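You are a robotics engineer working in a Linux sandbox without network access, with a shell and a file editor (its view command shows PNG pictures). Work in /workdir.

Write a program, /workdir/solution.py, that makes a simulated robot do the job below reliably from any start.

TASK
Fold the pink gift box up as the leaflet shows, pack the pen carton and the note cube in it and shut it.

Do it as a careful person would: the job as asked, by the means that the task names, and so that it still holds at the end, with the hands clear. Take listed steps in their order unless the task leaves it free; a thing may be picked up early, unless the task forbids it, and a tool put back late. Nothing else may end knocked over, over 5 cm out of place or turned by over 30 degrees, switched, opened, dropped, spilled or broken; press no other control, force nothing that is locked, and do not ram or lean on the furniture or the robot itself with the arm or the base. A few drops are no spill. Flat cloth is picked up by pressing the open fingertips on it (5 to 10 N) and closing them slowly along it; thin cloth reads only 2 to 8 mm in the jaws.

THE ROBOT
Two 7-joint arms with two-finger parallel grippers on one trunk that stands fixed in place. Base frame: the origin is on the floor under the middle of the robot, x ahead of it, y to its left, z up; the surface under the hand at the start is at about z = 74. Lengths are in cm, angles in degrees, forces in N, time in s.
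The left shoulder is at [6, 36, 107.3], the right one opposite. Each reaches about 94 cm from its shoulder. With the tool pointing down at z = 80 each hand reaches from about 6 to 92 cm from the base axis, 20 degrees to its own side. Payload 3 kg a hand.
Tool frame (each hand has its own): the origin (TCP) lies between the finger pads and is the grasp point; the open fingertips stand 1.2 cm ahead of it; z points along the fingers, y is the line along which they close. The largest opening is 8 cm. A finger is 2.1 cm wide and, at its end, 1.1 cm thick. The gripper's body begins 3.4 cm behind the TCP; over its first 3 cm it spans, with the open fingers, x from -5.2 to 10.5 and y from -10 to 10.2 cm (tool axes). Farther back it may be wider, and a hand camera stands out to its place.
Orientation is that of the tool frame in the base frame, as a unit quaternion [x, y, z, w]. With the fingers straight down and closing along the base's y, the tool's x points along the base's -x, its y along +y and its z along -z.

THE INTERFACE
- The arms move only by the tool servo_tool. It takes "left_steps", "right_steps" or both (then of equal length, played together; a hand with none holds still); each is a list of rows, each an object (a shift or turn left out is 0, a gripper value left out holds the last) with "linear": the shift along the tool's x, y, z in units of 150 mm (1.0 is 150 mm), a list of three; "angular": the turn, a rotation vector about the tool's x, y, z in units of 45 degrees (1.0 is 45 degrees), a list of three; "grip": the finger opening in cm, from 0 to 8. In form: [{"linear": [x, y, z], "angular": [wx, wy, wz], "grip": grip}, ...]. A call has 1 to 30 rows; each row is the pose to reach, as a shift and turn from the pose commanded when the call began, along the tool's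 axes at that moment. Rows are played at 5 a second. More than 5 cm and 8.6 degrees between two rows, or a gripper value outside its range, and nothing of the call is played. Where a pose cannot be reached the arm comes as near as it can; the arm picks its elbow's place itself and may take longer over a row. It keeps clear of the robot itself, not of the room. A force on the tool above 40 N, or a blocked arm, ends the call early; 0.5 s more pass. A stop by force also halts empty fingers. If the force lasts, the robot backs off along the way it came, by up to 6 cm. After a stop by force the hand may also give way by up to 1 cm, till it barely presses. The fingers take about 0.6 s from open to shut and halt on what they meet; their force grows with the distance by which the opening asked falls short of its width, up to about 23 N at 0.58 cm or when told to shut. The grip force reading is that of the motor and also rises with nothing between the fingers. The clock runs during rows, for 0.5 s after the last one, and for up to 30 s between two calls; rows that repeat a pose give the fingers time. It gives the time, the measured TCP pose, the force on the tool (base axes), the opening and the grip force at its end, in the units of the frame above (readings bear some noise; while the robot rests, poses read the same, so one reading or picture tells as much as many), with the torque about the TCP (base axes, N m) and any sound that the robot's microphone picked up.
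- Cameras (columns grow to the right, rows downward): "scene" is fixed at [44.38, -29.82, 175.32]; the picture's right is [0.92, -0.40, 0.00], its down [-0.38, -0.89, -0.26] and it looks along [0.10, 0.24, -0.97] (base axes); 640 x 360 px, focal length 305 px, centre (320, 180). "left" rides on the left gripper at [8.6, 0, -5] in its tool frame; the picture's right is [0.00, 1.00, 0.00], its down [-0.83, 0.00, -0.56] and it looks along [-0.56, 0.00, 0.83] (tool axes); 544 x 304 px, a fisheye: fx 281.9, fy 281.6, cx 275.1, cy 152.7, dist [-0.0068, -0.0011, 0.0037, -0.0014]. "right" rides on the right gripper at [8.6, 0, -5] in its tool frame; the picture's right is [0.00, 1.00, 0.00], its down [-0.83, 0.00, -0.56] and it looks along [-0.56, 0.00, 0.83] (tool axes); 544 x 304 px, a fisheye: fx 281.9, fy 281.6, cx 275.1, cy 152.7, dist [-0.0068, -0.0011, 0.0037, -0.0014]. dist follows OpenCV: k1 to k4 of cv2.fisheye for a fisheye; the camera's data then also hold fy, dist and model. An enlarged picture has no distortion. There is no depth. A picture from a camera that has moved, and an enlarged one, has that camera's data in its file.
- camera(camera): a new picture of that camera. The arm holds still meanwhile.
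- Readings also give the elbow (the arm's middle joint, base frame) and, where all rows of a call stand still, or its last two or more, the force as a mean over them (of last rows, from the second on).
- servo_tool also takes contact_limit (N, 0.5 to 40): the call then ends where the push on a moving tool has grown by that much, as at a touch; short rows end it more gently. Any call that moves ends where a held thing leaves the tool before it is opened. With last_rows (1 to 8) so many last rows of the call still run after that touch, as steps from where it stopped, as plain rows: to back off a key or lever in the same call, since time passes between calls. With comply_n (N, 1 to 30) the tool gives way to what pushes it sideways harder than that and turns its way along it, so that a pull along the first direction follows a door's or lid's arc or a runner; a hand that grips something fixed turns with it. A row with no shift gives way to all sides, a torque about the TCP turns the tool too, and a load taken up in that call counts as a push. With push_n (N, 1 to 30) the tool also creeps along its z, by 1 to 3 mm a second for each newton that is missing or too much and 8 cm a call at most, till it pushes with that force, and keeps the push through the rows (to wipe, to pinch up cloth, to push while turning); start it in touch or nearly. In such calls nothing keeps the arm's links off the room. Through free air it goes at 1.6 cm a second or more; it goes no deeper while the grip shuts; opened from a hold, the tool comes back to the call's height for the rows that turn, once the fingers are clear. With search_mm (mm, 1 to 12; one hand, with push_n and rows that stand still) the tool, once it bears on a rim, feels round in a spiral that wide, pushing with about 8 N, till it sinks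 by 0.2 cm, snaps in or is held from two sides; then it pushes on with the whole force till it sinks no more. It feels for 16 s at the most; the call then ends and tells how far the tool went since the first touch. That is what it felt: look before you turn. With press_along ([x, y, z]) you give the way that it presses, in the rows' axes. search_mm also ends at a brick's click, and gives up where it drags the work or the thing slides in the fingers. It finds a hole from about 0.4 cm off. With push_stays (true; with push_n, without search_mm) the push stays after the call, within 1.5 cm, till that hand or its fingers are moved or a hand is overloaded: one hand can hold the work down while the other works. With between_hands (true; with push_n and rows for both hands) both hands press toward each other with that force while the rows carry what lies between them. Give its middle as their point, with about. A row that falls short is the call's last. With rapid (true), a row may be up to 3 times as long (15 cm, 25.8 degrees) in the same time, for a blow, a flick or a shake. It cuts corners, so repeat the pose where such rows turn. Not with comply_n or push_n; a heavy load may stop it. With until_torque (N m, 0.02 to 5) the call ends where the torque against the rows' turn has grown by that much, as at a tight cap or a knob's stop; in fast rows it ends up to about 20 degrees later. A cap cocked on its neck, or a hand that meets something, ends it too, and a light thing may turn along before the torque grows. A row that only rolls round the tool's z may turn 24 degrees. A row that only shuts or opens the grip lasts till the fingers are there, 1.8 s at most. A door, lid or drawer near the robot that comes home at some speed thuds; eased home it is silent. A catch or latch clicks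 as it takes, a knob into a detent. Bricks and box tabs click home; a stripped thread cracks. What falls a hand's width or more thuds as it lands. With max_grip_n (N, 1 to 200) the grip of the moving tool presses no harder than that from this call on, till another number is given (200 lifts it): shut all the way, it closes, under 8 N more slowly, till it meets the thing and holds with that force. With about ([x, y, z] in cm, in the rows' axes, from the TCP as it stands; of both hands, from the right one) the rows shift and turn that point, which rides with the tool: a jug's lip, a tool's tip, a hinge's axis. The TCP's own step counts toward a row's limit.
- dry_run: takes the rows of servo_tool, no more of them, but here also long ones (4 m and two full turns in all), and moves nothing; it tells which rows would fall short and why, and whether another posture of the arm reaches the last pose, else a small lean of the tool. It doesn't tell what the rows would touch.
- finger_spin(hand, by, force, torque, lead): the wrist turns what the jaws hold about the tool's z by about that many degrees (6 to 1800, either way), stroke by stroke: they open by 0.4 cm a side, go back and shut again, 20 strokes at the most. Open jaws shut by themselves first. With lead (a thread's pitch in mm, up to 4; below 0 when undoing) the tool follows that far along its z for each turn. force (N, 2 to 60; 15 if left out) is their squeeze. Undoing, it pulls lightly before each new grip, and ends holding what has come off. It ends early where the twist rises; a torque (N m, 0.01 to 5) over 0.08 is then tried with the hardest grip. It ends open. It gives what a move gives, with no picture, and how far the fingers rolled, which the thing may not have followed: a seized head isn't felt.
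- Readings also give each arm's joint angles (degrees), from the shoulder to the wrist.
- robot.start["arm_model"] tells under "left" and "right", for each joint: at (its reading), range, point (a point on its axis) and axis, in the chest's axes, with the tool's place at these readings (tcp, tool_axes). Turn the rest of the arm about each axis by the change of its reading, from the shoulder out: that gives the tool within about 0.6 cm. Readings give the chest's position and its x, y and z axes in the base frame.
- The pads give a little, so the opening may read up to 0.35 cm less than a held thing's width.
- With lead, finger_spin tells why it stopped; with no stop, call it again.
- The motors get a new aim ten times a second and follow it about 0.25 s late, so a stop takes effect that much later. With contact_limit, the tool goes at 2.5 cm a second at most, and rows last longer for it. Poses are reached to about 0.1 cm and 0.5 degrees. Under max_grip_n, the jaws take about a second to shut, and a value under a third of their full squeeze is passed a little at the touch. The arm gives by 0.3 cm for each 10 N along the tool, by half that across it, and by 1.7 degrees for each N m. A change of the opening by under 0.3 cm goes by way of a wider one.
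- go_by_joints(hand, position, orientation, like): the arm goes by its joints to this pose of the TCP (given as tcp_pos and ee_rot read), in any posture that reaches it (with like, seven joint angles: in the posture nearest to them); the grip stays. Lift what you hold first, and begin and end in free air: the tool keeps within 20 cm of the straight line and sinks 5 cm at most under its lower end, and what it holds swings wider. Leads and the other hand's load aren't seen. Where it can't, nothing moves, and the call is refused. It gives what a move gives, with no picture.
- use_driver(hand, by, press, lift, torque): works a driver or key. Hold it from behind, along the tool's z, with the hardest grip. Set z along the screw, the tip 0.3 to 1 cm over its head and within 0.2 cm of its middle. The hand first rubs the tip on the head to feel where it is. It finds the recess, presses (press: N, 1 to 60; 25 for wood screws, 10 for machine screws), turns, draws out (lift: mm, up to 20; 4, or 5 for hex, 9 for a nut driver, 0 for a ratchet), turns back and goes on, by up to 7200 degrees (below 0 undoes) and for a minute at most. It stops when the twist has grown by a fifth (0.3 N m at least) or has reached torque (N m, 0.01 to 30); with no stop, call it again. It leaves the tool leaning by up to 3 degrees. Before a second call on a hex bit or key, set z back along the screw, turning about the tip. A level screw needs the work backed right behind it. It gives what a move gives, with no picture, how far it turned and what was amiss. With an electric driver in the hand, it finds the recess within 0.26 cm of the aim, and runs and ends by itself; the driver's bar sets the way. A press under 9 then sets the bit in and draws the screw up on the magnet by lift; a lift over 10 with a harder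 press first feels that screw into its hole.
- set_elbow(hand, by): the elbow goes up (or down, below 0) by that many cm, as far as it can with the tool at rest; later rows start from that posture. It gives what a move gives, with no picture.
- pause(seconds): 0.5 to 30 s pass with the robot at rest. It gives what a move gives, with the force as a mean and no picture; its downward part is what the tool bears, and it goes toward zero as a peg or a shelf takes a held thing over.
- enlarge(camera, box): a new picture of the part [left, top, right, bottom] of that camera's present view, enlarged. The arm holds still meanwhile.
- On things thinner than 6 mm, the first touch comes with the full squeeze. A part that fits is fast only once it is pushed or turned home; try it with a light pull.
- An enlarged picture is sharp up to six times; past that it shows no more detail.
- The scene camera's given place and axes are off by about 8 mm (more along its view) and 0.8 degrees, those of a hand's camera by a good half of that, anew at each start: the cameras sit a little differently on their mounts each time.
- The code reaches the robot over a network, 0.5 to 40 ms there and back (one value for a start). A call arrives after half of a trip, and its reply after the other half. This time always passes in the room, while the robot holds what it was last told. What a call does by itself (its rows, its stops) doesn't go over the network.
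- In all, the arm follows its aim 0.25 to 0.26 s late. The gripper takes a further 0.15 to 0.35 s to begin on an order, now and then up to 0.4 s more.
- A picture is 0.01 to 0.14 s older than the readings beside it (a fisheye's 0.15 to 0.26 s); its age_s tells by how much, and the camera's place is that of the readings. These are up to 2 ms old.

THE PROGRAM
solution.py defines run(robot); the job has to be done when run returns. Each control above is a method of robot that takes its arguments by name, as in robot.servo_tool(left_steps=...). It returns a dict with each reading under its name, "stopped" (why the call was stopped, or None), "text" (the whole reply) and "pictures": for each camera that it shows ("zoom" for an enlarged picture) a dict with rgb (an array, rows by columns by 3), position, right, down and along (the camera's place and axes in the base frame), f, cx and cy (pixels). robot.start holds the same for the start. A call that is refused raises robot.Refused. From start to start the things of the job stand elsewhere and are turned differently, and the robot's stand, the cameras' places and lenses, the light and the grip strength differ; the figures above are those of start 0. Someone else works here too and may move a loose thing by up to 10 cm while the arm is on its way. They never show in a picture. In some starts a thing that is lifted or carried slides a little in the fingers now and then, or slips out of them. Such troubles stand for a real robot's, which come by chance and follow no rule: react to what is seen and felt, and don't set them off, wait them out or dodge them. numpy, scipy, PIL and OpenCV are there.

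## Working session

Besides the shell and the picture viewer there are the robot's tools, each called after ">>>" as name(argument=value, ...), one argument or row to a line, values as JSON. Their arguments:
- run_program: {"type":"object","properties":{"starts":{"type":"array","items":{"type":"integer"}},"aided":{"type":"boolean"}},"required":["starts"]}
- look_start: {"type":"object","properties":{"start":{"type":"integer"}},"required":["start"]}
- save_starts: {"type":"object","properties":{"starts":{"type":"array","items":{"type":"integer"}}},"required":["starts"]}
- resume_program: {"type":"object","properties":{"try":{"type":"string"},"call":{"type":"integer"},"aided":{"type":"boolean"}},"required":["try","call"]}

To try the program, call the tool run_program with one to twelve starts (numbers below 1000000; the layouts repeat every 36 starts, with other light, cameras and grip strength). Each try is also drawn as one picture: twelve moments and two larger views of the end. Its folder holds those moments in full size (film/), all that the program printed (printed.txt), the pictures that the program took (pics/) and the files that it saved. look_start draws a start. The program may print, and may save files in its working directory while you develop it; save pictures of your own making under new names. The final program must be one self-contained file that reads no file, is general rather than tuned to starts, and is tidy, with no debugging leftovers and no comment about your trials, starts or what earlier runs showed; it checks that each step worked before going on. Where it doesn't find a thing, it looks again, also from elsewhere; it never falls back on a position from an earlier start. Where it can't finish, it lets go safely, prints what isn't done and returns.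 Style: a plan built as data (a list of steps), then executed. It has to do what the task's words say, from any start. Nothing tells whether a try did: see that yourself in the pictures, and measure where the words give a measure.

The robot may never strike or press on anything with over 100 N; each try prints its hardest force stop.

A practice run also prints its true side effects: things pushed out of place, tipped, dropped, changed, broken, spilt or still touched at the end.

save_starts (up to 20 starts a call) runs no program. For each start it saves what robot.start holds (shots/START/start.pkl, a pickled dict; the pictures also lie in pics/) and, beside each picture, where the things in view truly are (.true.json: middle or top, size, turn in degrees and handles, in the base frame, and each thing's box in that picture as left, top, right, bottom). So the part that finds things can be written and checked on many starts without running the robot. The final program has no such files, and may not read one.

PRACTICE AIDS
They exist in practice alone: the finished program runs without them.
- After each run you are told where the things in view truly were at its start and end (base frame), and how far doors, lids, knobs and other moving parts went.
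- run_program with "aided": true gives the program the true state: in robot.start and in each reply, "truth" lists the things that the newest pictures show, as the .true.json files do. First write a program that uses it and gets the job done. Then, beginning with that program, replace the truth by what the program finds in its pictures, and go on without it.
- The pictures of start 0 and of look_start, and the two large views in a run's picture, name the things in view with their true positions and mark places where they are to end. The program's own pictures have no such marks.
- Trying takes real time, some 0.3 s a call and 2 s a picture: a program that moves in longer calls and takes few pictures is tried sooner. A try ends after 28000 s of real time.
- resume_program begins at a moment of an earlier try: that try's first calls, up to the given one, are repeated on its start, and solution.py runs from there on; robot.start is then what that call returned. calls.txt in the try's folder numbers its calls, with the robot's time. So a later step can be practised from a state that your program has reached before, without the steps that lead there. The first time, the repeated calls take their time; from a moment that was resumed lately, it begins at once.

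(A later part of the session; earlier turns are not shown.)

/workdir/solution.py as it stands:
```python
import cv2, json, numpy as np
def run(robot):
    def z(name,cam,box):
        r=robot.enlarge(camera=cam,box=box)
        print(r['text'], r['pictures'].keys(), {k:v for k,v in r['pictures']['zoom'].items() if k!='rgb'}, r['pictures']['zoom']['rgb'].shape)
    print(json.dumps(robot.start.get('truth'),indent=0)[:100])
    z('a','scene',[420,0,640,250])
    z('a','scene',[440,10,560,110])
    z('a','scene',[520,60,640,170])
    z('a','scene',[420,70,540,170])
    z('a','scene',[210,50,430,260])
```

View /tmp/m.png

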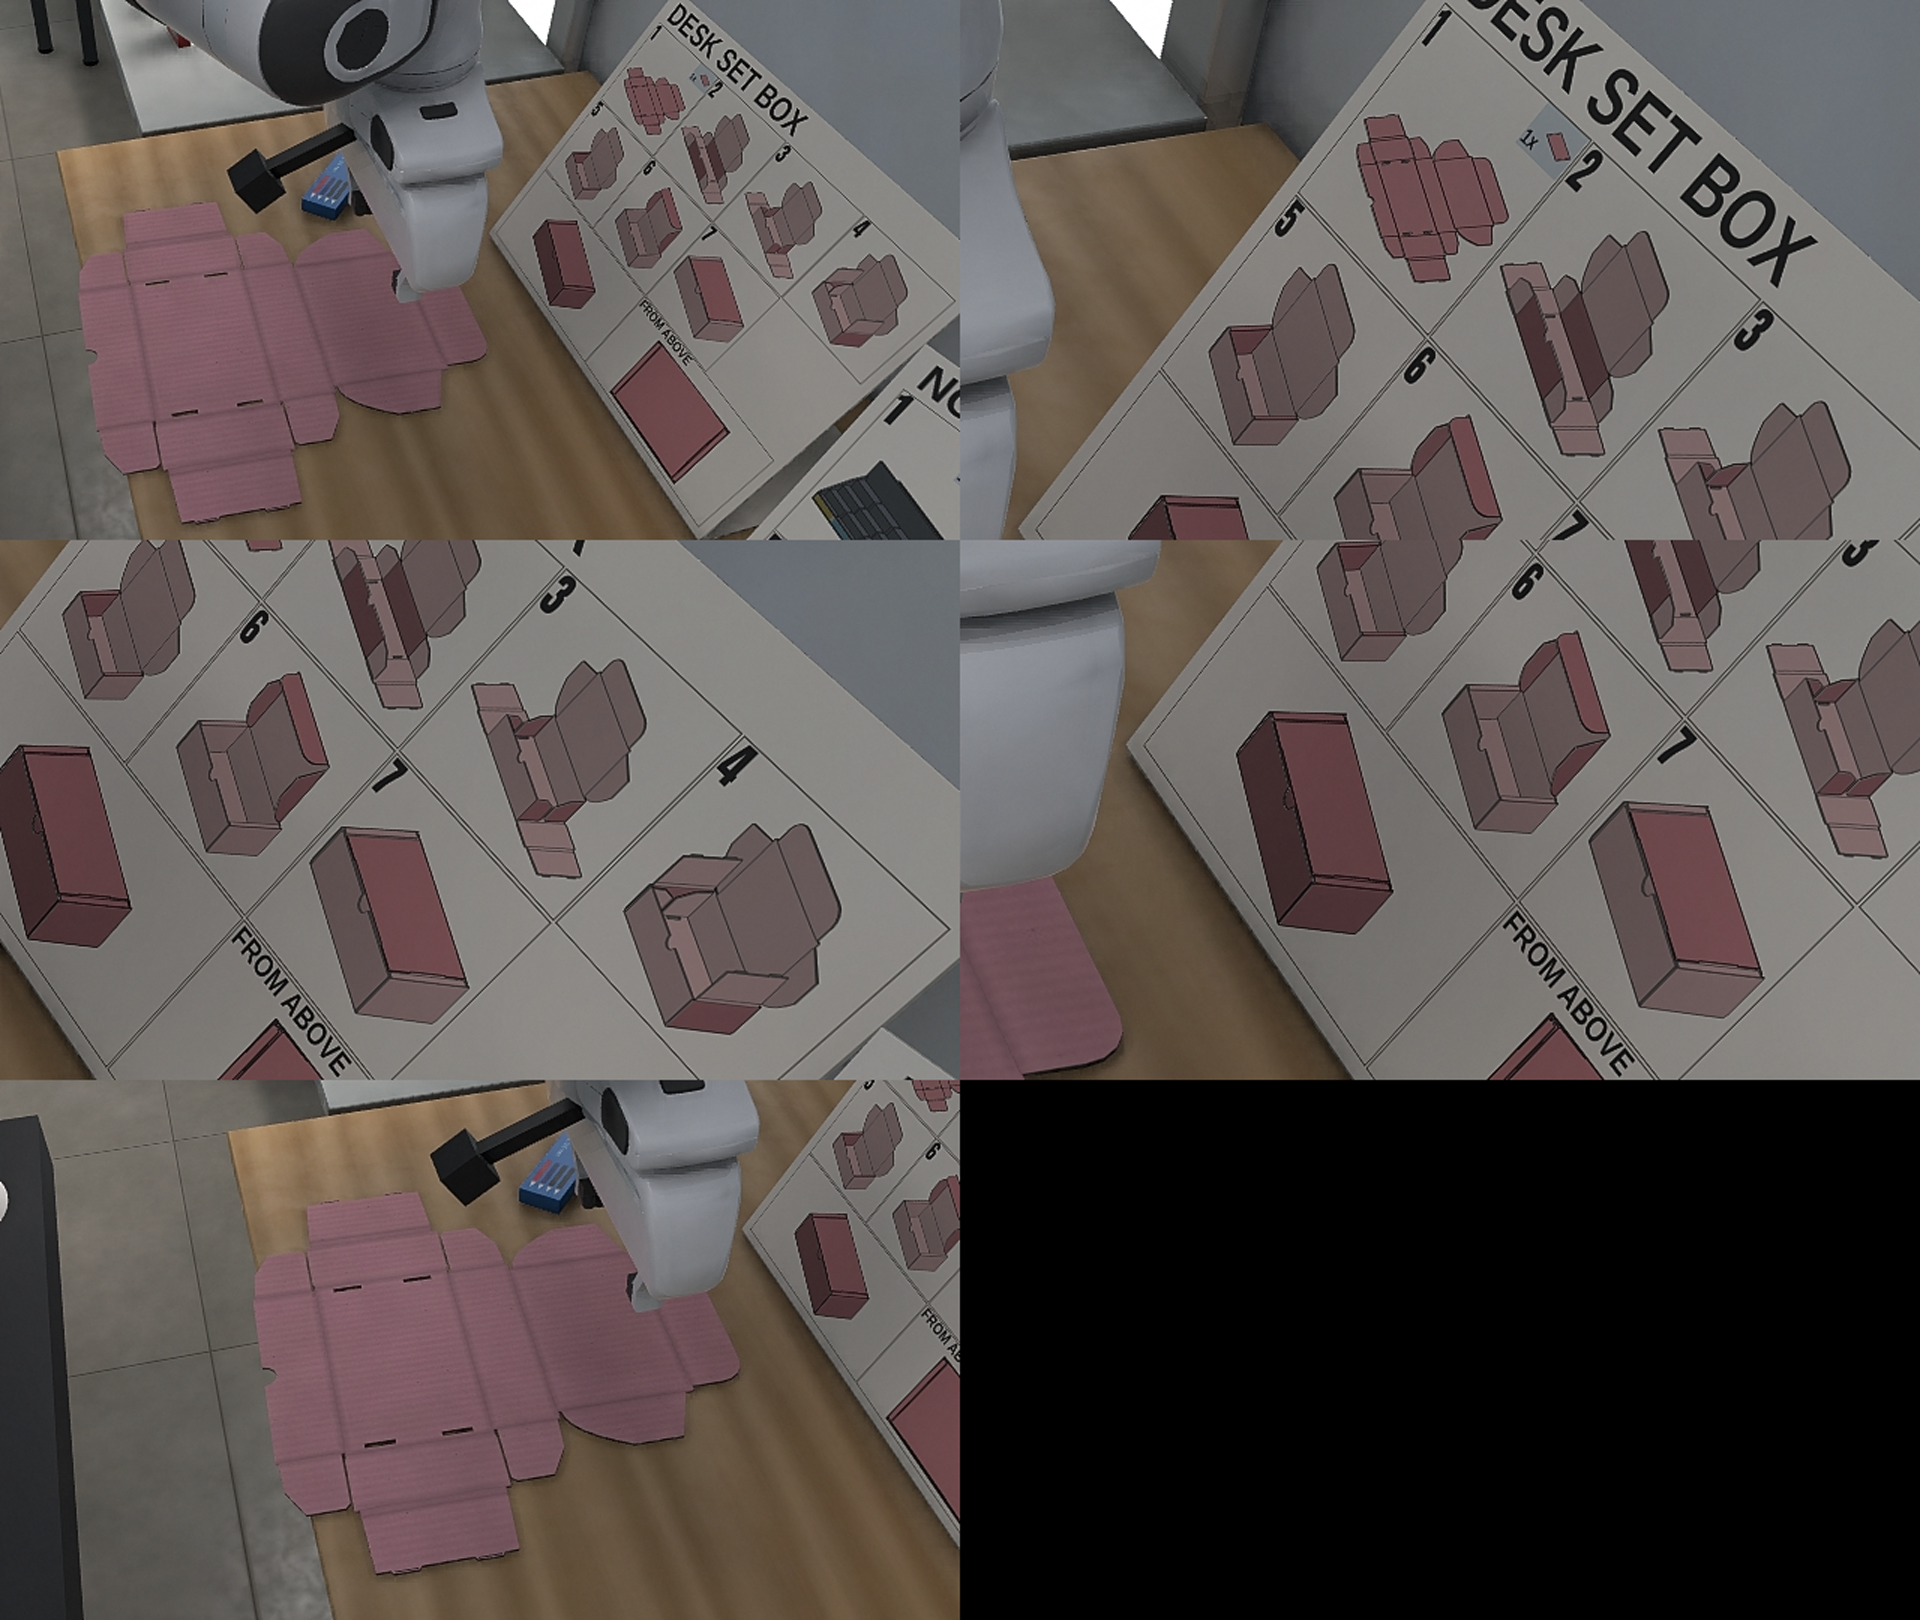

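```bash
cd /workdir; python3 - <<'E'
import json,numpy as np,collections
acc=collections.defaultdict(lambda:collections.defaultdict(list))
for i in range(36):
    d={}
    for c in ['scene','left','right']:
        for t in json.load(open(f'/workdir/shots/{i}/pics/000_{c}.true.json'))['things']:
            d[t['name']]=t
    b=d['pink gift box']; c=np.array(b['centre'])
    if 'pink gift box left inner wall' in d and 'pink gift box right inner wall' in d:
        u=np.array(d['pink gift box right inner wall']['centre'])-np.array(d['pink gift box left inner wall']['centre']); a=np.arctan2(u[1],u[0])
    else: continue
    R=np.array([[np.cos(a),-np.sin(a),0],[np.sin(a),np.cos(a),0],[0,0,1]])
    for n,t in d.items():
        if 'pink' not in n: continue
        for k in ['centre','pivot','top']:
            if k in t: acc[n][k].append((np.array(t[k])-c)@R)
        if 'handles' in t: acc[n]['h'].append((np.array(t['handles'][0])-c)@R)
        if 'axis' in t: acc[n]['axis'].append(np.array(t['axis'])@R)
        if 'shut_open' in t: acc[n]['so'].append(t['shut_open'])
for n in sorted(acc):
    print(n,{k:np.round(np.mean(v,0),2).tolist() for k,v in acc[n].items()},len(list(acc[n].values())[0]))
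E
python3 - <<'E'
import pickle,json
for i in range(36):
    s=pickle.load(open(f'/workdir/shots/{i}/start.pkl','rb'))
    p=s['pictures']['scene']
    print(i,s['left_tcp_pos'],s['right_tcp_pos'],s['left_ee_rot'],s['chest position'],p['position'],p['f'],p['rgb'].shape,s['pictures']['left']['f'], s['arm_model']['left']['point'][0])
E
```

```text
pink gift box {'centre': [0.0, 0.0, 0.0]} 25
pink gift box back wall {'centre': [0.0, 8.66, 0.0], 'pivot': [0.01, 5.9, 0.0], 'axis': [1.0, 0.0, 0.0], 'so': [90.0, 0.0]} 16
pink gift box front wall {'centre': [0.01, -8.65, 0.0], 'pivot': [0.01, -5.91, 0.0], 'axis': [-1.0, -0.0, 0.0], 'so': [90.0, 0.0]} 14
pink gift box inside {'top': [0.01, 0.39, 0.2]} 25
pink gift box left back ear {'centre': [-12.09, 8.5, 0.0], 'pivot': [-9.49, 8.72, 0.0], 'h': [-14.19, 8.11, 0.0], 'axis': [-0.0, 1.0, 0.0], 'so': [90.0, 0.0]} 20
pink gift box left front ear {'centre': [-12.08, -8.54, 0.0], 'pivot': [-9.47, -8.72, 0.0], 'h': [-14.19, -8.13, 0.0], 'axis': [-0.0, 1.0, 0.0], 'so': [90.0, 0.0]} 18
pink gift box left inner wall {'centre': [-18.72, -0.01, 0.0], 'pivot': [-16.0, -0.0, 0.0], 'h': [-20.63, -0.01, 0.0], 'axis': [-0.0, 1.0, 0.0], 'so': [90.0, 0.0]} 25
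pink gift box left lid wing {'centre': [-10.71, 17.28, 0.0], 'pivot': [-8.7, 16.97, 0.0], 'h': [-12.5, 18.56, 0.0], 'axis': [-0.0, 1.0, 0.0], 'so': [90.0, 0.0]} 15
pink gift box left outer wall {'centre': [-12.6, 0.0, 0.0], 'pivot': [-9.83, 0.0, 0.0], 'axis': [-0.0, 1.0, 0.0], 'so': [90.0, 0.0]} 24
pink gift box left wall top {'centre': [-15.68, -0.01, 0.0], 'pivot': [-15.33, -0.01, 0.0], 'axis': [-0.0, 1.0, 0.0], 'so': [90.0, 0.0]} 25
pink gift box lid {'centre': [-0.01, 17.17, 0.0], 'pivot': [-0.0, 11.4, 0.0], 'axis': [1.0, -0.0, 0.0], 'so': [90.0, 0.0]} 7
pink gift box right back ear {'centre': [12.09, 8.52, 0.0], 'pivot': [9.49, 8.72, 0.0], 'h': [14.2, 8.12, 0.0], 'axis': [0.0, -1.0, 0.0], 'so': [90.0, 0.0]} 22
pink gift box right front ear {'centre': [12.1, -8.53, 0.0], 'pivot': [9.5, -8.73, 0.0], 'h': [14.2, -8.14, 0.0], 'axis': [0.0, -1.0, 0.0], 'so': [90.0, 0.0]} 19
pink gift box right inner wall {'centre': [18.72, -0.01, 0.0], 'pivot': [16.02, 0.01, 0.0], 'h': [20.64, 0.01, 0.0], 'axis': [0.0, -1.0, 0.0], 'so': [90.0, 0.0]} 25
pink gift box right lid wing {'centre': [10.73, 17.29, 0.0], 'pivot': [8.69, 16.99, 0.0], 'h': [12.51, 18.57, 0.0], 'axis': [-0.0, -1.0, 0.0], 'so': [90.0, 0.0]} 16
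pink gift box right outer wall {'centre': [12.61, 0.0, 0.0], 'pivot': [9.83, -0.01, 0.0], 'axis': [0.0, -1.0, 0.0], 'so': [90.0, 0.0]} 24
pink gift box right wall top {'centre': [15.7, 0.0, 0.0], 'pivot': [15.33, 0.0, 0.0], 'axis': [0.0, -1.0, 0.0], 'so': [90.0, 0.0]} 25
pink gift box tuck flap {'centre': [-0.0, 25.27, 0.0], 'pivot': [-0.0, 22.83, 0.0], 'h': [0.01, 26.85, 0.0], 'axis': [1.0, -0.0, 0.0], 'so': [90.0, 0.0]} 1
0 [65.26, 14.28, 107.73] [52.72, -26.02, 97.47] [0.0, 1.0, 0.0, 0.0] [-0.01, 0.01, 107.32] [ 44.38 -29.82 175.32] 304.6 (360, 640, 3) 281.9 [6.0, 36.0, 0.0]
1 [48.52, 42.17, 98.38] [68.05, -13.41, 98.72] [0.0, 1.0, 0.0, 0.0] [-0.0, -0.0, 107.31] [ 55.48  73.24 157.3 ] 362.9 (360, 640, 3) 281.9 [6.0, 36.0, 0.0]
2 [58.36, 11.41, 104.89] [54.49, -33.61, 100.22] [0.0, 1.0, 0.0, 0.0] [0.0, 0.01, 107.31] [ 15.44 117.09 190.09] 494.5 (360, 640, 3) 281.9 [6.0, 36.0, 0.0]
3 [47.09, 39.57, 98.26] [52.39, -1.79, 104.0] [0.0, 1.0, 0.0, 0.0] [0.0, 0.01, 107.28] [ 37.85  95.25 183.  ] 494.5 (360, 640, 3) 281.9 [6.0, 36.0, 0.0]
4 [47.42, 34.7, 107.63] [62.96, -8.73, 106.41] [0.0, 1.0, 0.0, 0.0] [-0.01, -0.0, 107.3] [ 45.93  64.1  166.61] 382.5 (360, 640, 3) 281.9 [6.0, 36.0, 0.0]
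5 [57.7, 35.83, 108.07] [63.97, -17.08, 99.07] [0.0, 1.0, 0.0, 0.0] [-0.0, -0.01, 107.31] [ 30.72   3.88 178.62] 385.0 (360, 640, 3) 281.9 [6.0, 36.0, 0.0]
6 [56.63, 37.22, 101.49] [52.58, -16.54, 97.38] [-0.001, 1.0, 0.0, 0.0] [-0.01, -0.0, 107.3] [-24.66 178.55 199.94] 494.5 (360, 640, 3) 281.9 [6.0, 36.0, 0.0]
7 [44.27, 33.73, 98.85] [60.84, -13.92, 102.86] [0.0, 1.0, 0.0, 0.0] [-0.01, -0.01, 107.29] [ 24.07 157.7  172.09] 494.5 (360, 640, 3) 281.9 [6.0, 36.0, 0.0]
8 [56.23, 31.85, 104.05] [54.45, -14.2, 101.94] [0.0, 1.0, 0.0, 0.0] [0.0, 0.01, 107.3] [ 32.14 -67.28 149.27] 494.5 (360, 640, 3) 281.9 [6.0, 36.0, 0.0]
9 [49.11, 21.76, 97.8] [60.37, -20.76, 104.46] [0.0, 1.0, 0.0, 0.0] [-0.01, 0.0, 107.3] [-25.   117.54 189.94] 494.5 (360, 640, 3) 281.9 [6.0, 36.0, 0.0]
10 [49.0, 19.97, 101.15] [48.24, -23.48, 99.8] [0.0, 1.0, 0.0, 0.0] [-0.01, 0.01, 107.31] [ 20.09  97.89 172.72] 494.5 (360, 640, 3) 281.9 [6.0, 36.0, 0.0]
11 [54.02, 17.08, 106.64] [52.1, -20.66, 104.63] [0.0, 1.0, 0.0, 0.0] [-0.0, -0.01, 107.28] [ 34.41 -72.61 135.09] 494.5 (360, 640, 3) 281.9 [6.0, 36.0, 0.0]
12 [48.19, 38.9, 99.2] [68.73, -4.46, 103.5] [0.0, 1.0, 0.0, 0.0] [0.01, -0.01, 107.31] [ 21.65 145.63 181.58] 494.5 (360, 640, 3) 281.9 [6.0, 36.0, 0.0]
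13 [52.28, 33.95, 104.22] [49.62, -15.69, 99.89] [0.0, 1.0, 0.0, 0.0] [0.0, 0.0, 107.29] [ -18.25 -106.94  180.14] 494.5 (360, 640, 3) 281.9 [6.0, 36.0, 0.0]
14 [51.93, 18.49, 107.74] [49.42, -26.28, 97.93] [0.0, 1.0, 0.0, 0.0] [-0.01, -0.01, 107.29] [ 32.39  66.67 135.51] 470.5 (360, 640, 3) 281.9 [6.0, 36.0, 0.0]
15 [54.81, 23.89, 98.71] [60.61, -18.34, 106.19] [0.0, 1.0, 0.0, 0.0] [-0.01, -0.0, 107.31] [  1.72  99.71 217.82] 494.5 (360, 640, 3) 281.9 [6.0, 36.0, 0.0]
16 [54.68, 39.27, 97.82] [53.54, -11.96, 99.04] [0.0, 1.0, 0.0, 0.0] [-0.01, -0.01, 107.32] [ 22.1    9.91 175.93] 296.0 (360, 640, 3) 281.9 [6.0, 36.0, 0.0]
17 [61.79, 23.48, 104.23] [47.11, -26.79, 98.6] [-0.001, 1.0, 0.0, 0.0] [-0.01, -0.01, 107.29] [ 11.76  91.95 155.77] 494.5 (360, 640, 3) 281.9 [6.0, 36.0, 0.0]
18 [48.67, 48.16, 98.97] [53.35, -0.1, 98.09] [0.0, 1.0, 0.0, 0.0] [0.02, -0.01, 107.31] [ 23.93 113.88 171.01] 494.5 (360, 640, 3) 281.9 [6.0, 36.0, 0.0]
19 [63.03, 19.85, 99.71] [61.22, -30.91, 107.12] [0.0, 1.0, 0.0, 0.0] [-0.01, 0.02, 107.29] [ 26.91  -1.87 173.46] 324.3 (360, 640, 3) 281.9 [6.0, 36.0, 0.0]
20 [53.35, 25.27, 98.49] [53.12, -16.07, 105.86] [0.0, 1.0, 0.0, 0.0] [-0.01, 0.0, 107.32] [-53.24 133.47 213.03] 494.5 (360, 640, 3) 281.9 [6.0, 36.0, 0.0]
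21 [56.67, 33.6, 97.29] [48.79, -19.85, 100.37] [0.0, 1.0, 0.0, 0.0] [0.01, -0.01, 107.3] [ -8.62 168.36 213.53] 494.5 (360, 640, 3) 281.9 [6.0, 36.0, 0.0]
22 [53.47, 13.98, 106.3] [62.71, -27.76, 102.85] [0.0, 1.0, 0.0, 0.0] [0.02, -0.02, 107.31] [ -1.16 117.74 190.  ] 494.5 (360, 640, 3) 281.9 [6.0, 36.0, 0.0]
23 [52.65, 12.22, 106.22] [45.05, -26.19, 105.36] [0.0, 1.0, 0.0, 0.0] [-0.0, 0.02, 107.31] [ 36.55  67.56 140.1 ] 439.1 (360, 640, 3) 281.9 [6.0, 36.0, 0.0]
24 [56.89, 23.61, 103.56] [57.27, -18.96, 97.48] [0.0, 1.0, 0.0, 0.0] [-0.01, 0.0, 107.31] [  2.12 102.16 207.83] 494.5 (360, 640, 3) 281.9 [6.0, 36.0, 0.0]
25 [50.48, 19.55, 97.22] [50.92, -24.11, 99.56] [0.0, 1.0, 0.0, 0.0] [-0.0, 0.01, 107.3] [-12.16  97.8  207.  ] 494.5 (360, 640, 3) 281.9 [6.0, 36.0, 0.0]
26 [51.42, 31.48, 99.9] [55.28, -12.29, 103.45] [0.0, 1.0, 0.0, 0.0] [-0.02, -0.0, 107.29] [ 11.5  -82.67 156.65] 494.5 (360, 640, 3) 281.9 [6.0, 36.0, 0.0]
27 [50.93, 19.96, 101.25] [59.03, -25.42, 105.09] [0.0, 1.0, 0.0, 0.0] [-0.0, 0.0, 107.3] [  3.55 102.34 199.48] 494.5 (360, 640, 3) 281.9 [6.0, 36.0, 0.0]
28 [47.82, 22.91, 100.77] [58.5, -14.28, 97.38] [0.0, 1.0, 0.0, 0.0] [-0.0, -0.01, 107.31] [ 37.04   3.99 181.26] 276.9 (360, 640, 3) 281.9 [6.0, 36.0, 0.0]
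29 [58.37, 37.02, 97.43] [51.71, -15.77, 105.35] [0.0, 1.0, 0.0, 0.0] [-0.0, -0.0, 107.31] [ 45.3   -2.98 170.8 ] 367.4 (360, 640, 3) 281.9 [6.0, 36.0, 0.0]
30 [50.09, 36.41, 98.65] [56.8, -18.14, 98.98] [0.0, 1.0, 0.0, 0.0] [0.0, -0.02, 107.29] [ 27.49  16.68 176.89] 416.9 (360, 640, 3) 281.9 [6.0, 36.0, 0.0]
31 [48.97, 23.13, 104.82] [60.83, -25.29, 103.01] [0.0, 1.0, 0.0, 0.0] [0.02, 0.0, 107.29] [ 16.8  104.62 202.99] 494.5 (360, 640, 3) 281.9 [6.0, 36.0, 0.0]
32 [47.97, 7.18, 102.73] [46.68, -36.35, 103.37] [0.0, 1.0, 0.0, 0.0] [0.02, 0.01, 107.3] [ 14.64  88.57 166.65] 494.5 (360, 640, 3) 281.9 [6.0, 36.0, 0.0]
33 [34.09, 67.2, 99.1] [53.9, -20.31, 106.08] [0.0, 1.0, 0.0, 0.0] [-0.02, 0.0, 107.3] [ 21.18  69.92 167.88] 494.5 (360, 640, 3) 281.9 [6.0, 36.0, 0.0]
34 [50.05, 31.58, 107.7] [64.19, -7.76, 105.94] [0.0, 1.0, 0.0, 0.0] [-0.0, -0.01, 107.31] [ 26.61 105.95 160.45] 494.5 (360, 640, 3) 281.9 [6.0, 36.0, 0.0]
35 [52.32, 34.08, 102.19] [66.52, -19.73, 99.12] [0.0, 1.0, 0.0, 0.0] [-0.01, -0.03, 107.31] [ 26.29 108.95 158.06] 494.5 (360, 640, 3) 281.9 [6.0, 36.0, 0.0]
```

```bash
mkdir -p /workdir/dev; cd /workdir; cat > dev/util.py <<'E'
import cv2,numpy as np,pickle,json
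def project(p,P):
    d=np.asarray(P,float)-np.asarray(p['position'])
    x=d@np.asarray(p['right']);y=d@np.asarray(p['down']);z=d@np.asarray(p['along'])
    if p.get('model')=='fisheye':
        r=np.hypot(x,y)+1e-9; th=np.arctan2(r,z);k=p['dist']
        td=th*(1+k[0]*th**2+k[1]*th**4+k[2]*th**6+k[3]*th**8)
        return np.stack([p['cx']+p['f']*td*x/r,p['cy']+p['fy']*td*y/r],-1),th<1.3
    zz=np.maximum(z,1e-3)
    return np.stack([p['cx']+p['f']*x/zz,p['cy']+p['f']*y/zz],-1),z>0
def rect(p,P):
    uv,ok=project(p,P)
    uv[~ok]=-100
    return cv2.remap(p['rgb'],(uv[...,0]-.5).astype('f4'),(uv[...,1]-.5).astype('f4'),cv2.INTER_CUBIC)
def truth(i):
    d={}
    for c in ['scene','left','right']:
        for t in json.load(open(f'/workdir/shots/{i}/pics/000_{c}.true.json'))['things']:
            d[t['name']]=t
    return d
def start(i): return pickle.load(open(f'/workdir/shots/{i}/start.pkl','rb'))
def loadpic(path):
    p=json.load(open(path.replace('.png','.json')))
    p['rgb']=cv2.imread(path)[:,:,::-1].copy()
    return p
E
cat > /tmp/a.py <<'E'
import sys; sys.path.insert(0,'/workdir/dev')
from util import *
ims=[]
X,Y=np.meshgrid(np.arange(105,15,-.4),np.arange(70,-60,-.4),indexing='ij')
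P=np.stack([X,Y,X*0+74],-1)
for i in range(36):
    im=rect(start(i)['pictures']['scene'],P)[:,:,::-1].copy()
    im=np.clip(im*(110/im[im.sum(2)>0].mean()),0,255).astype('u1')
    cv2.putText(im,str(i),(5,25),0,0.8,(0,255,255),2)
    ims.append(im)
M=np.vstack([np.hstack(ims[r*6:r*6+6]) for r in range(6)])
cv2.imwrite('/tmp/m.png',M)
E
python3 /tmp/a.py
```

```text
(no output)
```

View /tmp/m.png

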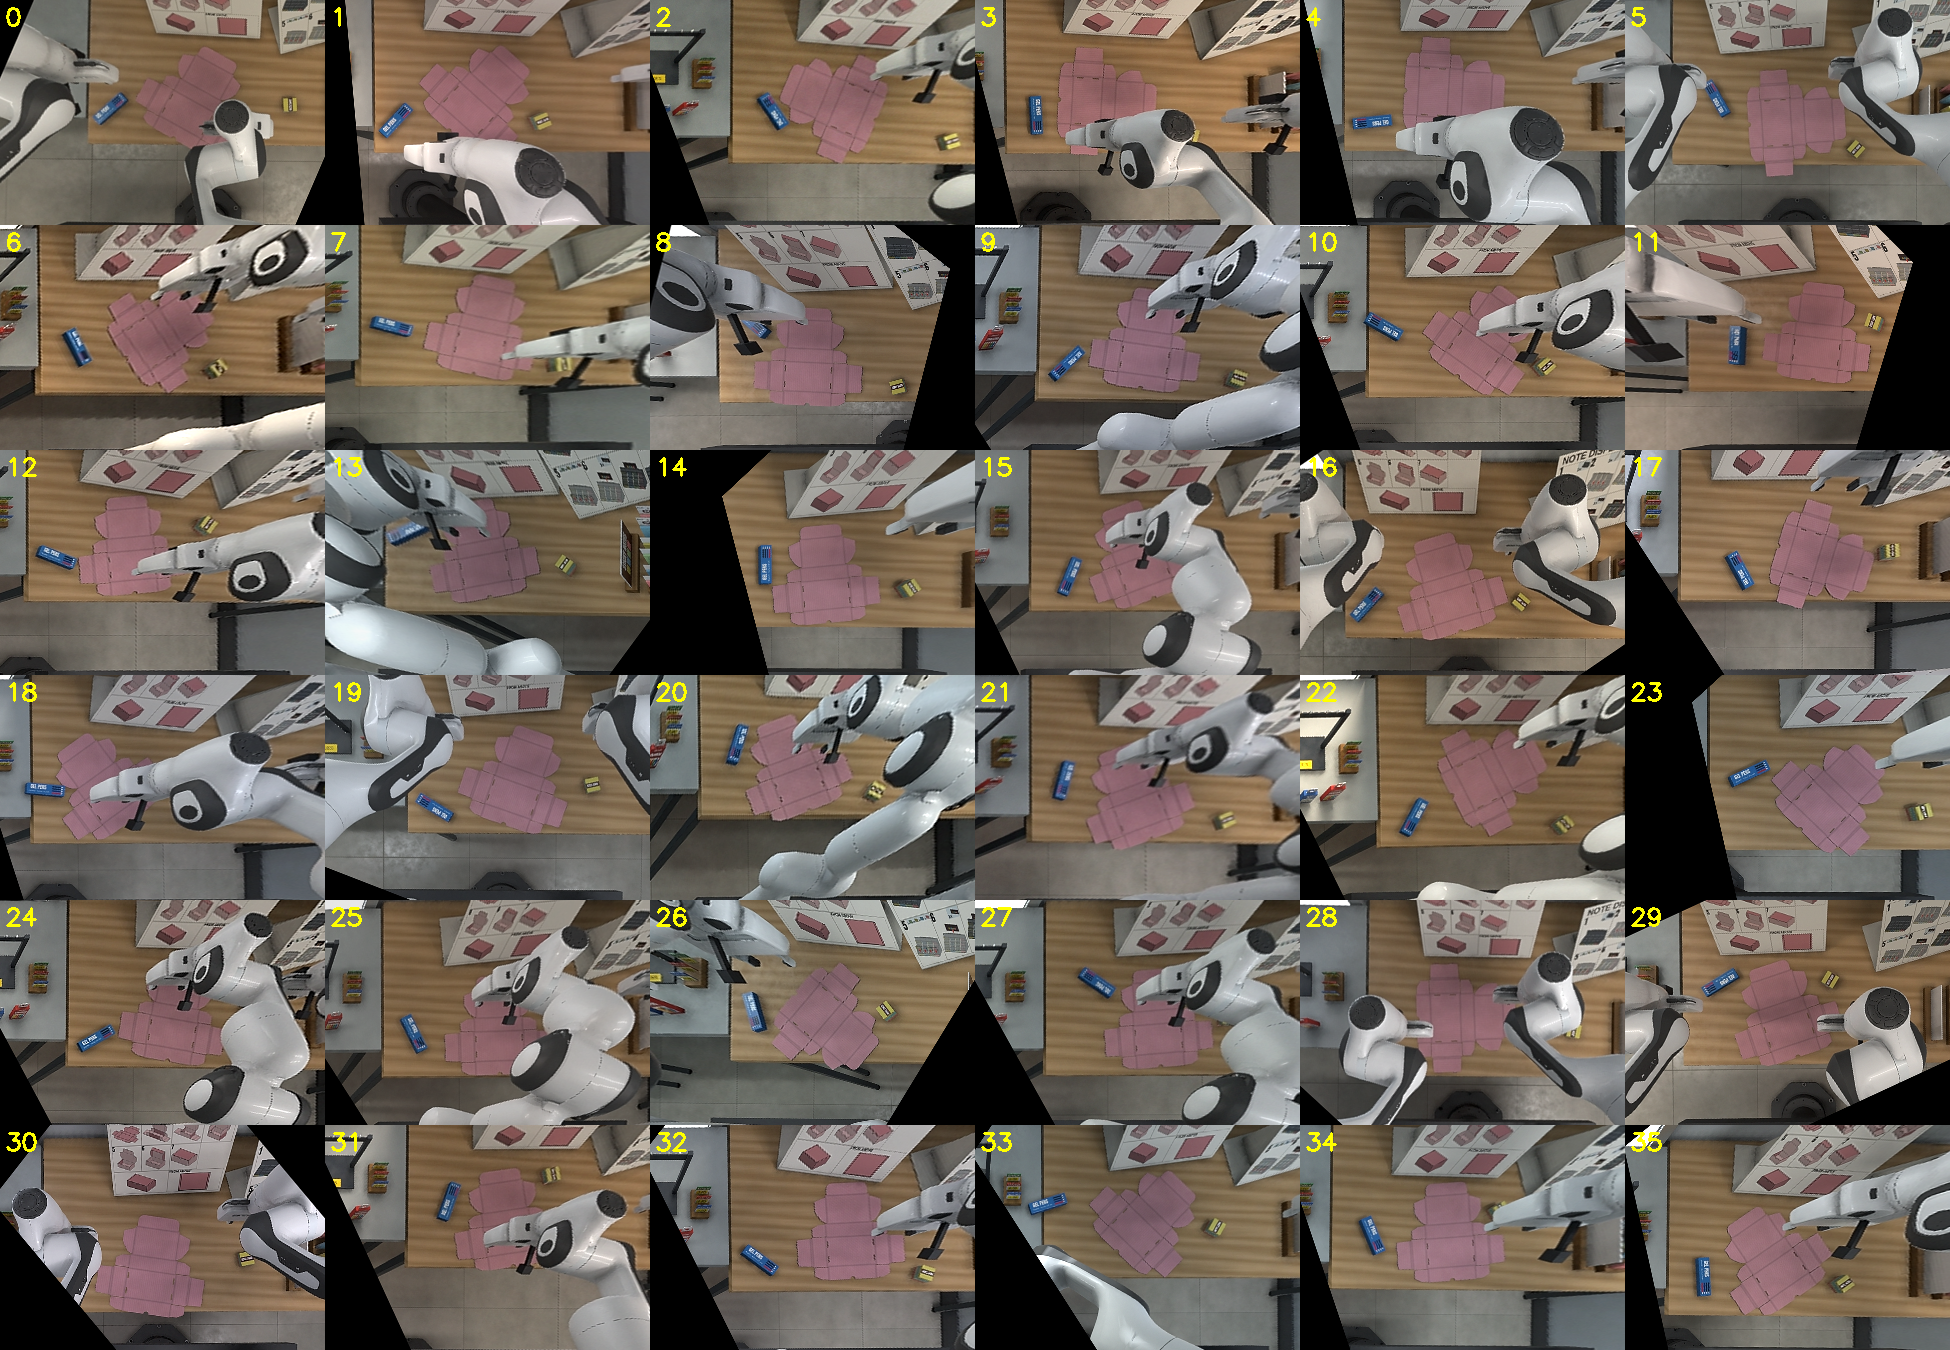

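```bash
cd /workdir; cat > dev/lib0.py <<'E'
import cv2, json, numpy as np, os
from scipy.spatial.transform import Rotation as Rot, Slerp
np.set_printoptions(precision=2,suppress=True,linewidth=200)
def unit(v):
    v=np.asarray(v,float); return v/np.linalg.norm(v)
def frame(z,x=None,y=None):
    z=unit(z)
    if x is not None:
        x=np.asarray(x,float); x=unit(x-z*(x@z)); y=np.cross(z,x)
    else:
        y=np.asarray(y,float); y=unit(y-z*(y@z)); x=np.cross(y,z)
    return Rot.from_matrix(np.stack([x,y,z],1))
DOWN=Rot.from_quat([0,1,0,0])
def Rx(a): return Rot.from_euler('x',a,degrees=True)
def Ry(a): return Rot.from_euler('y',a,degrees=True)
def Rz(a): return Rot.from_euler('z',a,degrees=True)
class Bot:
    def __init__(s,robot):
        s.r=robot; s.last=robot.start; s.n=0; s.T={}
        s.cmd={h:s.meas(h) for h in ('left','right')}
        s.note(robot.start)
    def note(s,r):
        if 'left_tcp_pos' in r: s.last=r
        t=r.get('truth')
        if t:
            if isinstance(t,dict): t=t.get('things',[])
            s.seen=[]
            for x in t:
                n=x['name'].replace('pink gift box ','').replace('pink gift box','box'); s.T[n]=x; s.seen.append(n)
    def meas(s,h):
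        return np.array(s.last[h+'_tcp_pos']),Rot.from_quat(s.last[h+'_ee_rot'])
    def path(s,h,wps,v,w):
        p,R=s.cmd[h]; out=[]
        for wp in wps:
            q=p if wp[0] is None else np.asarray(wp[0],float); Q=R if len(wp)<2 or wp[1] is None else wp[1]
            g=wp[2] if len(wp)>2 else None
            rv=(R.inv()*Q).as_rotvec()
            n=max(1,int(np.ceil(max(np.linalg.norm(q-p)/v,np.degrees(np.linalg.norm(rv))/w)-1e-6)))
            for k in range(1,n+1): out.append((p+(q-p)*k/n,R*Rot.from_rotvec(rv*k/n),g))
            p,R=q,Q
        return out
    def go(s,left=None,right=None,v=4.5,w=8,say=True,**kw):
        P={h:s.path(h,x,v,w) for h,x in (('left',left),('right',right)) if x}
        n=max(len(x) for x in P.values())
        for x in P.values(): x+= [x[-1]]*(n-len(x))
        for i in range(0,n,30):
            a={}
            for h,x in P.items():
                p,R=s.cmd[h]; rows=[]
                for q,Q,g in x[i:i+30]:
                    row={'linear':(R.inv().apply(q-p)/15).tolist(),'angular':((R.inv()*Q).as_rotvec(degrees=True)/45).tolist()}
                    if g is not None: row['grip']=float(g)
                    rows.append(row)
                a[h+'_steps']=rows
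            r=s.r.servo_tool(**a,**kw); s.note(r); s.n+=1
            for h,x in P.items():
                s.cmd[h]=x[i:i+30][-1][:2]
                if r['stopped'] or 'push_n' in kw or 'comply_n' in kw: s.cmd[h]=s.meas(h)
            if say or r['stopped']:
                print(f"#{s.n} t={r['time_s']}",*[f"{h[0]} p={s.meas(h)[0]} e={s.meas(h)[0]-s.cmd[h][0]} {np.degrees((s.meas(h)[1].inv()*s.cmd[h][1]).magnitude()):.1f}d F={r[h+'_contact_force']} g={r[h+'_finger_gap']}" for h in P],r['stopped'] or '', *[l for l in r['text'].split('\n') if 'sound' in l or 'click' in l or 'short' in l])
            if r['stopped']: return r
        return r
    def cam(s,c):
        r=s.r.camera(camera=c); s.note(r); s.n+=1; return r['pictures'][c]
    def zoom(s,c,box):
        r=s.r.enlarge(camera=c,box=[int(b) for b in box]); s.note(r); s.n+=1; return r['pictures']['zoom']
    def zoomat(s,c,P,size,pic=None):
        p=pic or s.r.start['pictures'][c]
        d=np.array(P)-p['position']; z=d@p['along']; u=p['cx']+p['f']*(d@p['right'])/z; v=p['cy']+p['f']*(d@p['down'])/z
        h=p['f']*size/z/2; w=h*16/9
        return s.zoom(c,[max(0,u-w),max(0,v-h),min(640,u+w),min(360,v+h)])
    def angles(s):
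        b=s.T.get('box',{})
        print('   box',b.get('centre'),b.get('yaw'),b.get('tilt'),{''.join(w[0] for w in n.split()):s.T[n]['now'] for n in sorted(s.seen) if 'now' in s.T[n]})
E
cat > dev/mk.sh <<'E'
#!/bin/bash
cat /workdir/dev/lib0.py - > /workdir/solution.py
E
chmod +x dev/mk.sh
cat > dev/show.py <<'E'
import sys,glob,cv2,numpy as np,os
run=sorted(glob.glob('/workdir/runs/*'),key=os.path.getmtime)[-1]
args=sys.argv[1:]
pat=args[0] if args else '*'
cols=int(args[1]) if len(args)>1 else 3
sc=float(args[2]) if len(args)>2 else 1
f=[x for x in sorted(glob.glob(run+'/pics/*.png')) if not os.path.basename(x).startswith('000') and any(q=='*' or q in os.path.basename(x) for q in pat.split(','))]
ims=[]
for x in f:
    im=cv2.resize(cv2.imread(x),(int(544*sc),int(304*sc)),interpolation=cv2.INTER_CUBIC if sc>1 else cv2.INTER_AREA)
    cv2.putText(im,os.path.basename(x)[:-4],(3,14),0,.5,(0,255,255),1); ims.append(im)
print(run); print(open(run+'/printed.txt').read()[-6000:] if 'q' not in args else '')
if ims:
    while len(ims)%cols: ims.append(ims[0]*0)
    cv2.imwrite('/tmp/m.png',np.vstack([np.hstack(ims[i:i+cols]) for i in range(0,len(ims),cols)]))
E
dev/mk.sh <<'E'
def run(robot):
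    print(os.getcwd(), os.path.exists('/workdir/dev/lib0.py'))
    b=Bot(robot)
    c=np.array(b.T['box']['centre'])
    # camera straight down
    Rc=Ry(34)*DOWN
    def at(P,R): return np.array(P)-R.apply([8.6,0,-5])
    r=b.go(left=[([55,40,105],DOWN)],right=[(at(c+[7,0,42],Rc),Rc)])
    print(r['text'],r['pictures'].keys())
    b.cam('right')
    b.go(right=[(at(c+[0,-13,25],Rc),Rc)])
    b.cam('right')
    b.zoom('right',[136,76,408,228])
    b.go(right=[(at(c+[17,-6,25],Rc),Rc)])
    b.cam('right')
    # look at left gripper
    Rs=frame([0,1,-.0],x=[0,0,1]); Rs=Rs*Ry(34)
    b.go(left=[([55,20,100],DOWN,3)],right=[([50,-15,105],Rz(90)*DOWN),(at([53,-8,103],Rs),Rs)])
    b.cam('right'); b.zoom('right',[176,96,368,228])
    b.go(left=[([55,20,100],Rz(90)*DOWN,3)])
    b.cam('right'); b.zoom('right',[176,96,368,228])
    b.go(left=[(None,None,0)]); b.zoom('right',[226,136,338,218])
E
```

```text
(no output)
```

>>> run_program(
  starts=[11],
  aided=true,
)

```text
start 11: the program ran to its end; ended at 18 s after 16 calls; force stops 0; side effects: none; picture: runs/004_start11/film.png
truly, at the start (base frame, cm): pink gift box middle [55.0, -5.7, 74.1], turned -97.0 degrees; pen carton middle [57.6, 25.2, 74.8], turned 177.0 degrees; pink gift box inside top [55.4, -5.8, 74.3], turned -97.0 degrees; note cube middle [66.1, -30.0, 75.2], turned 160.0 degrees; pink gift box right wall top middle [53.1, -21.3, 74.1], turned to 0.0 degrees (shut 90.0, open 0.0); pink gift box right outer wall middle [53.4, -18.2, 74.1], turned to -0.0 degrees (shut 90.0, open 0.0); pink gift box right inner wall middle [52.7, -24.3, 74.1], turned to 0.0 degrees (shut 90.0, open 0.0); pink gift box right front ear middle [45.0, -16.7, 74.1], turned to -0.0 degrees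 (shut 90.0, open 0.0); pink gift box right back ear middle [62.0, -18.8, 74.1], turned to 0.0 degrees (shut 90.0, open 0.0); pink gift box left inner wall middle [57.2, 12.9, 74.1], turned to 0.0 degrees (shut 90.0, open 0.0); pink gift box left wall top middle [56.9, 9.8, 74.1], turned to 0.0 degrees (shut 90.0, open 0.0); pink gift box left outer wall middle [56.5, 6.8, 74.1], turned to -0.0 degrees (shut 90.0, open 0.0); pink gift box left front ear middle [48.0, 7.3, 74.1], turned to -0.0 degrees (shut 90.0, open 0.0); pink gift box front wall middle [46.4, -4.7, 74.1], turned to 0.0 degrees (shut 90.0, open 0.0); pink gift box back wall middle [63.6, -6.8, 74.1], turned to -0.0 degrees (shut 90.0, open 0.0); pink gift box right lid wing middle [70.8, -18.5, 74.1], turned to 0.0 degrees (shut 90.0, open 0.0)
truly, at the end (base frame, cm): pink gift box middle [55.0, -5.7, 74.1], turned -97.0 degrees; pen carton middle [57.6, 25.2, 74.8], turned 177.0 degrees; pink gift box inside top [55.4, -5.8, 74.3], turned -97.0 degrees; note cube middle [66.1, -30.0, 75.2], turned 160.0 degrees; pink gift box front wall middle [46.4, -4.7, 74.1], turned to 0.0 degrees (shut 90.0, open 0.0); pink gift box left front ear middle [48.0, 7.3, 74.1], turned to -0.0 degrees (shut 90.0, open 0.0); pink gift box left inner wall middle [57.2, 12.9, 74.1], turned to 0.0 degrees (shut 90.0, open 0.0); pink gift box left outer wall middle [56.5, 6.8, 74.1], turned to -0.0 degrees (shut 90.0, open 0.0); pink gift box left wall top middle [56.9, 9.8, 74.1], turned to 0.0 degrees (shut 90.0, open 0.0); pink gift box right front ear middle [45.0, -16.7, 74.1], turned to -0.0 degrees (shut 90.0, open 0.0); pink gift box back wall middle [63.6, -6.8, 74.1], turned to -0.0 degrees (shut 90.0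, open 0.0); pink gift box right outer wall middle [53.4, -18.2, 74.1], turned to -0.0 degrees (shut 90.0, open 0.0); pink gift box left back ear middle [64.9, 5.2, 74.1], turned to 0.0 degrees (shut 90.0, open 0.0); pink gift box right wall top middle [53.1, -21.3, 74.1], turned to 0.0 degrees (shut 90.0, open 0.0); pink gift box right back ear middle [62.0, -18.8, 74.1], turned to 0.0 degrees (shut 90.0, open 0.0); pink gift box right inner wall middle [52.7, -24.3, 74.1], turned to 0.0 degrees (shut 90.0, open 0.0)
truly, parts that move: pink gift box right wall top turns from 90 (shut) to 0 (open) degrees: 0 at the start, 0 to 0 on the way, 0 at the end; pink gift box right outer wall turns from 90 (shut) to 0 (open) degrees: -0 at the start, -0 to -0 on the way, -0 at the end; pink gift box right inner wall turns from 90 (shut) to 0 (open) degrees: 0 at the start, 0 to 0 on the way, 0 at the end; pink gift box right front ear turns from 90 (shut) to 0 (open) degrees: -0 at the start, -0 to -0 on the way, -0 at the end; pink gift box right back ear turns from 90 (shut) to 0 (open) degrees: 0 at the start, 0 to 0 on the way, 0 at the end; pink gift box left inner wall turns from 90 (shut) to 0 (open) degrees: 0 at the start, 0 to 0 on the way, 0 at the end; pink gift box left wall top turns from 90 (shut) to 0 (open) degrees: 0 at the start, 0 to 0 on the way, 0 at the end; pink gift box left outer wall turns from 90 (shut) to 0 (open) degrees: -0 at the start, -0 to -0 on the way, -0 at the end
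/workdir/runs/004_start11 True
#1 t=2.1 l p=[ 54.73  36.39 105.24] e=[-0.27 -3.61  0.24] 0.0d F=[0.2, -0.8, 1.0] g=8.01 r p=[ 65.42  -6.27 106.96] e=[-0.91 -0.57 -0.19] 2.4d F=[-0.7, 0.2, -0.6] g=8.0  right hand out of reach, approached as far as the arm can: row 5 (row 5: the arm is stretched; short by 1.3 cm and 2.0 degrees)
time_s: 2.1
left_tcp_pos: [54.73, 36.39, 105.24]
left_ee_rot: [0.0, 1.0, 0.0, 0.0]
left_contact_force: [0.2, -0.8, 1.0]
left_moment: [0.01, 0.02, 0.05]
left_finger_gap: 8.01
left_gripper_force: 0.0
left_joint angles: [6.7, -9.1, -7.0, 131.8, -1.3, 57.2, 0.5]
left_elbow: [9.34, 36.74, 139.72]
right_tcp_pos: [65.42, -6.27, 106.96]
right_ee_rot: [0.0, 0.962, 0.002, -0.272]
right_contact_force: [-0.7, 0.2, -0.6]
right_moment: [0.0, 0.01, -0.02]
right_finger_gap: 8.0
right_gripper_force: 0.1
right_joint angles: [18.7, 54.7, 9.7, 33.3, 6.6, 120.8, 28.3]
right_elbow: [34.41, -25.0, 118.99]
right hand out of reach, approached as far as the arm can: row 5 (row 5: the arm is stretched; short by 1.3 cm and 2.0 degrees)
left joints allow a turn about the tool's z of: [210.0, -120.0]
right joints allow a turn about the tool's z of: [90.0, -240.0]
chest position: [0.02, -0.01, 107.28]
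chest axes: [[1.0, 0.0001, -0.0001], [-0.0001, 1.0, 0.0001], [0.0001, -0.0001, 1.0]] dict_keys([])
#3 t=4.2 r p=[ 59.1  -19.41  89.66] e=[-0.23 -0.71 -0.49] 2.1d F=[-0.2, 0.4, 0.5] g=8.0 
#6 t=5.9 r p=[ 71.44 -14.2   90.22] e=[-4.89 -2.5   0.07] 2.2d F=[-0.3, 0.5, 0.1] g=8.0  right hand out of reach, approached as far as the arm can: row 4 (row 4: the arm is stretched; short by 1.4 cm and 0.0 degrees)
#8 t=12.8 l p=[ 54.89  16.42 100.27] e=[-0.11 -3.58  0.27] 0.2d F=[-0.5, 0.5, -0.5] g=3.01 r p=[47.12 -5.35 99.12] e=[-5.23 -2.84 -0.92] 2.1d F=[-1.0, 0.3, -0.4] g=8.0 
#9 t=14.3 l p=[ 54.9   16.41 100.26] e=[-0.1  -3.59  0.26] 0.2d F=[0.3, -0.1, -0.4] g=3.01 r p=[47.78 -1.96 97.75] e=[-5.22 -2.91 -0.92] 2.0d F=[0.7, -0.4, -0.2] g=8.0 
#12 t=17.3 l p=[ 54.8   16.2  100.35] e=[-0.2  -3.8   0.35] 0.3d F=[0.3, -0.1, -1.3] g=3.01 
#15 t=18.4 l p=[ 54.8   16.2  100.36] e=[-0.2  -3.8   0.36] 0.3d F=[0.7, 0.4, -0.2] g=0.0
```

```bash
cd /workdir; python3 dev/show.py '*' 3 1.2 q
```

```text
/workdir/runs/004_start11
```

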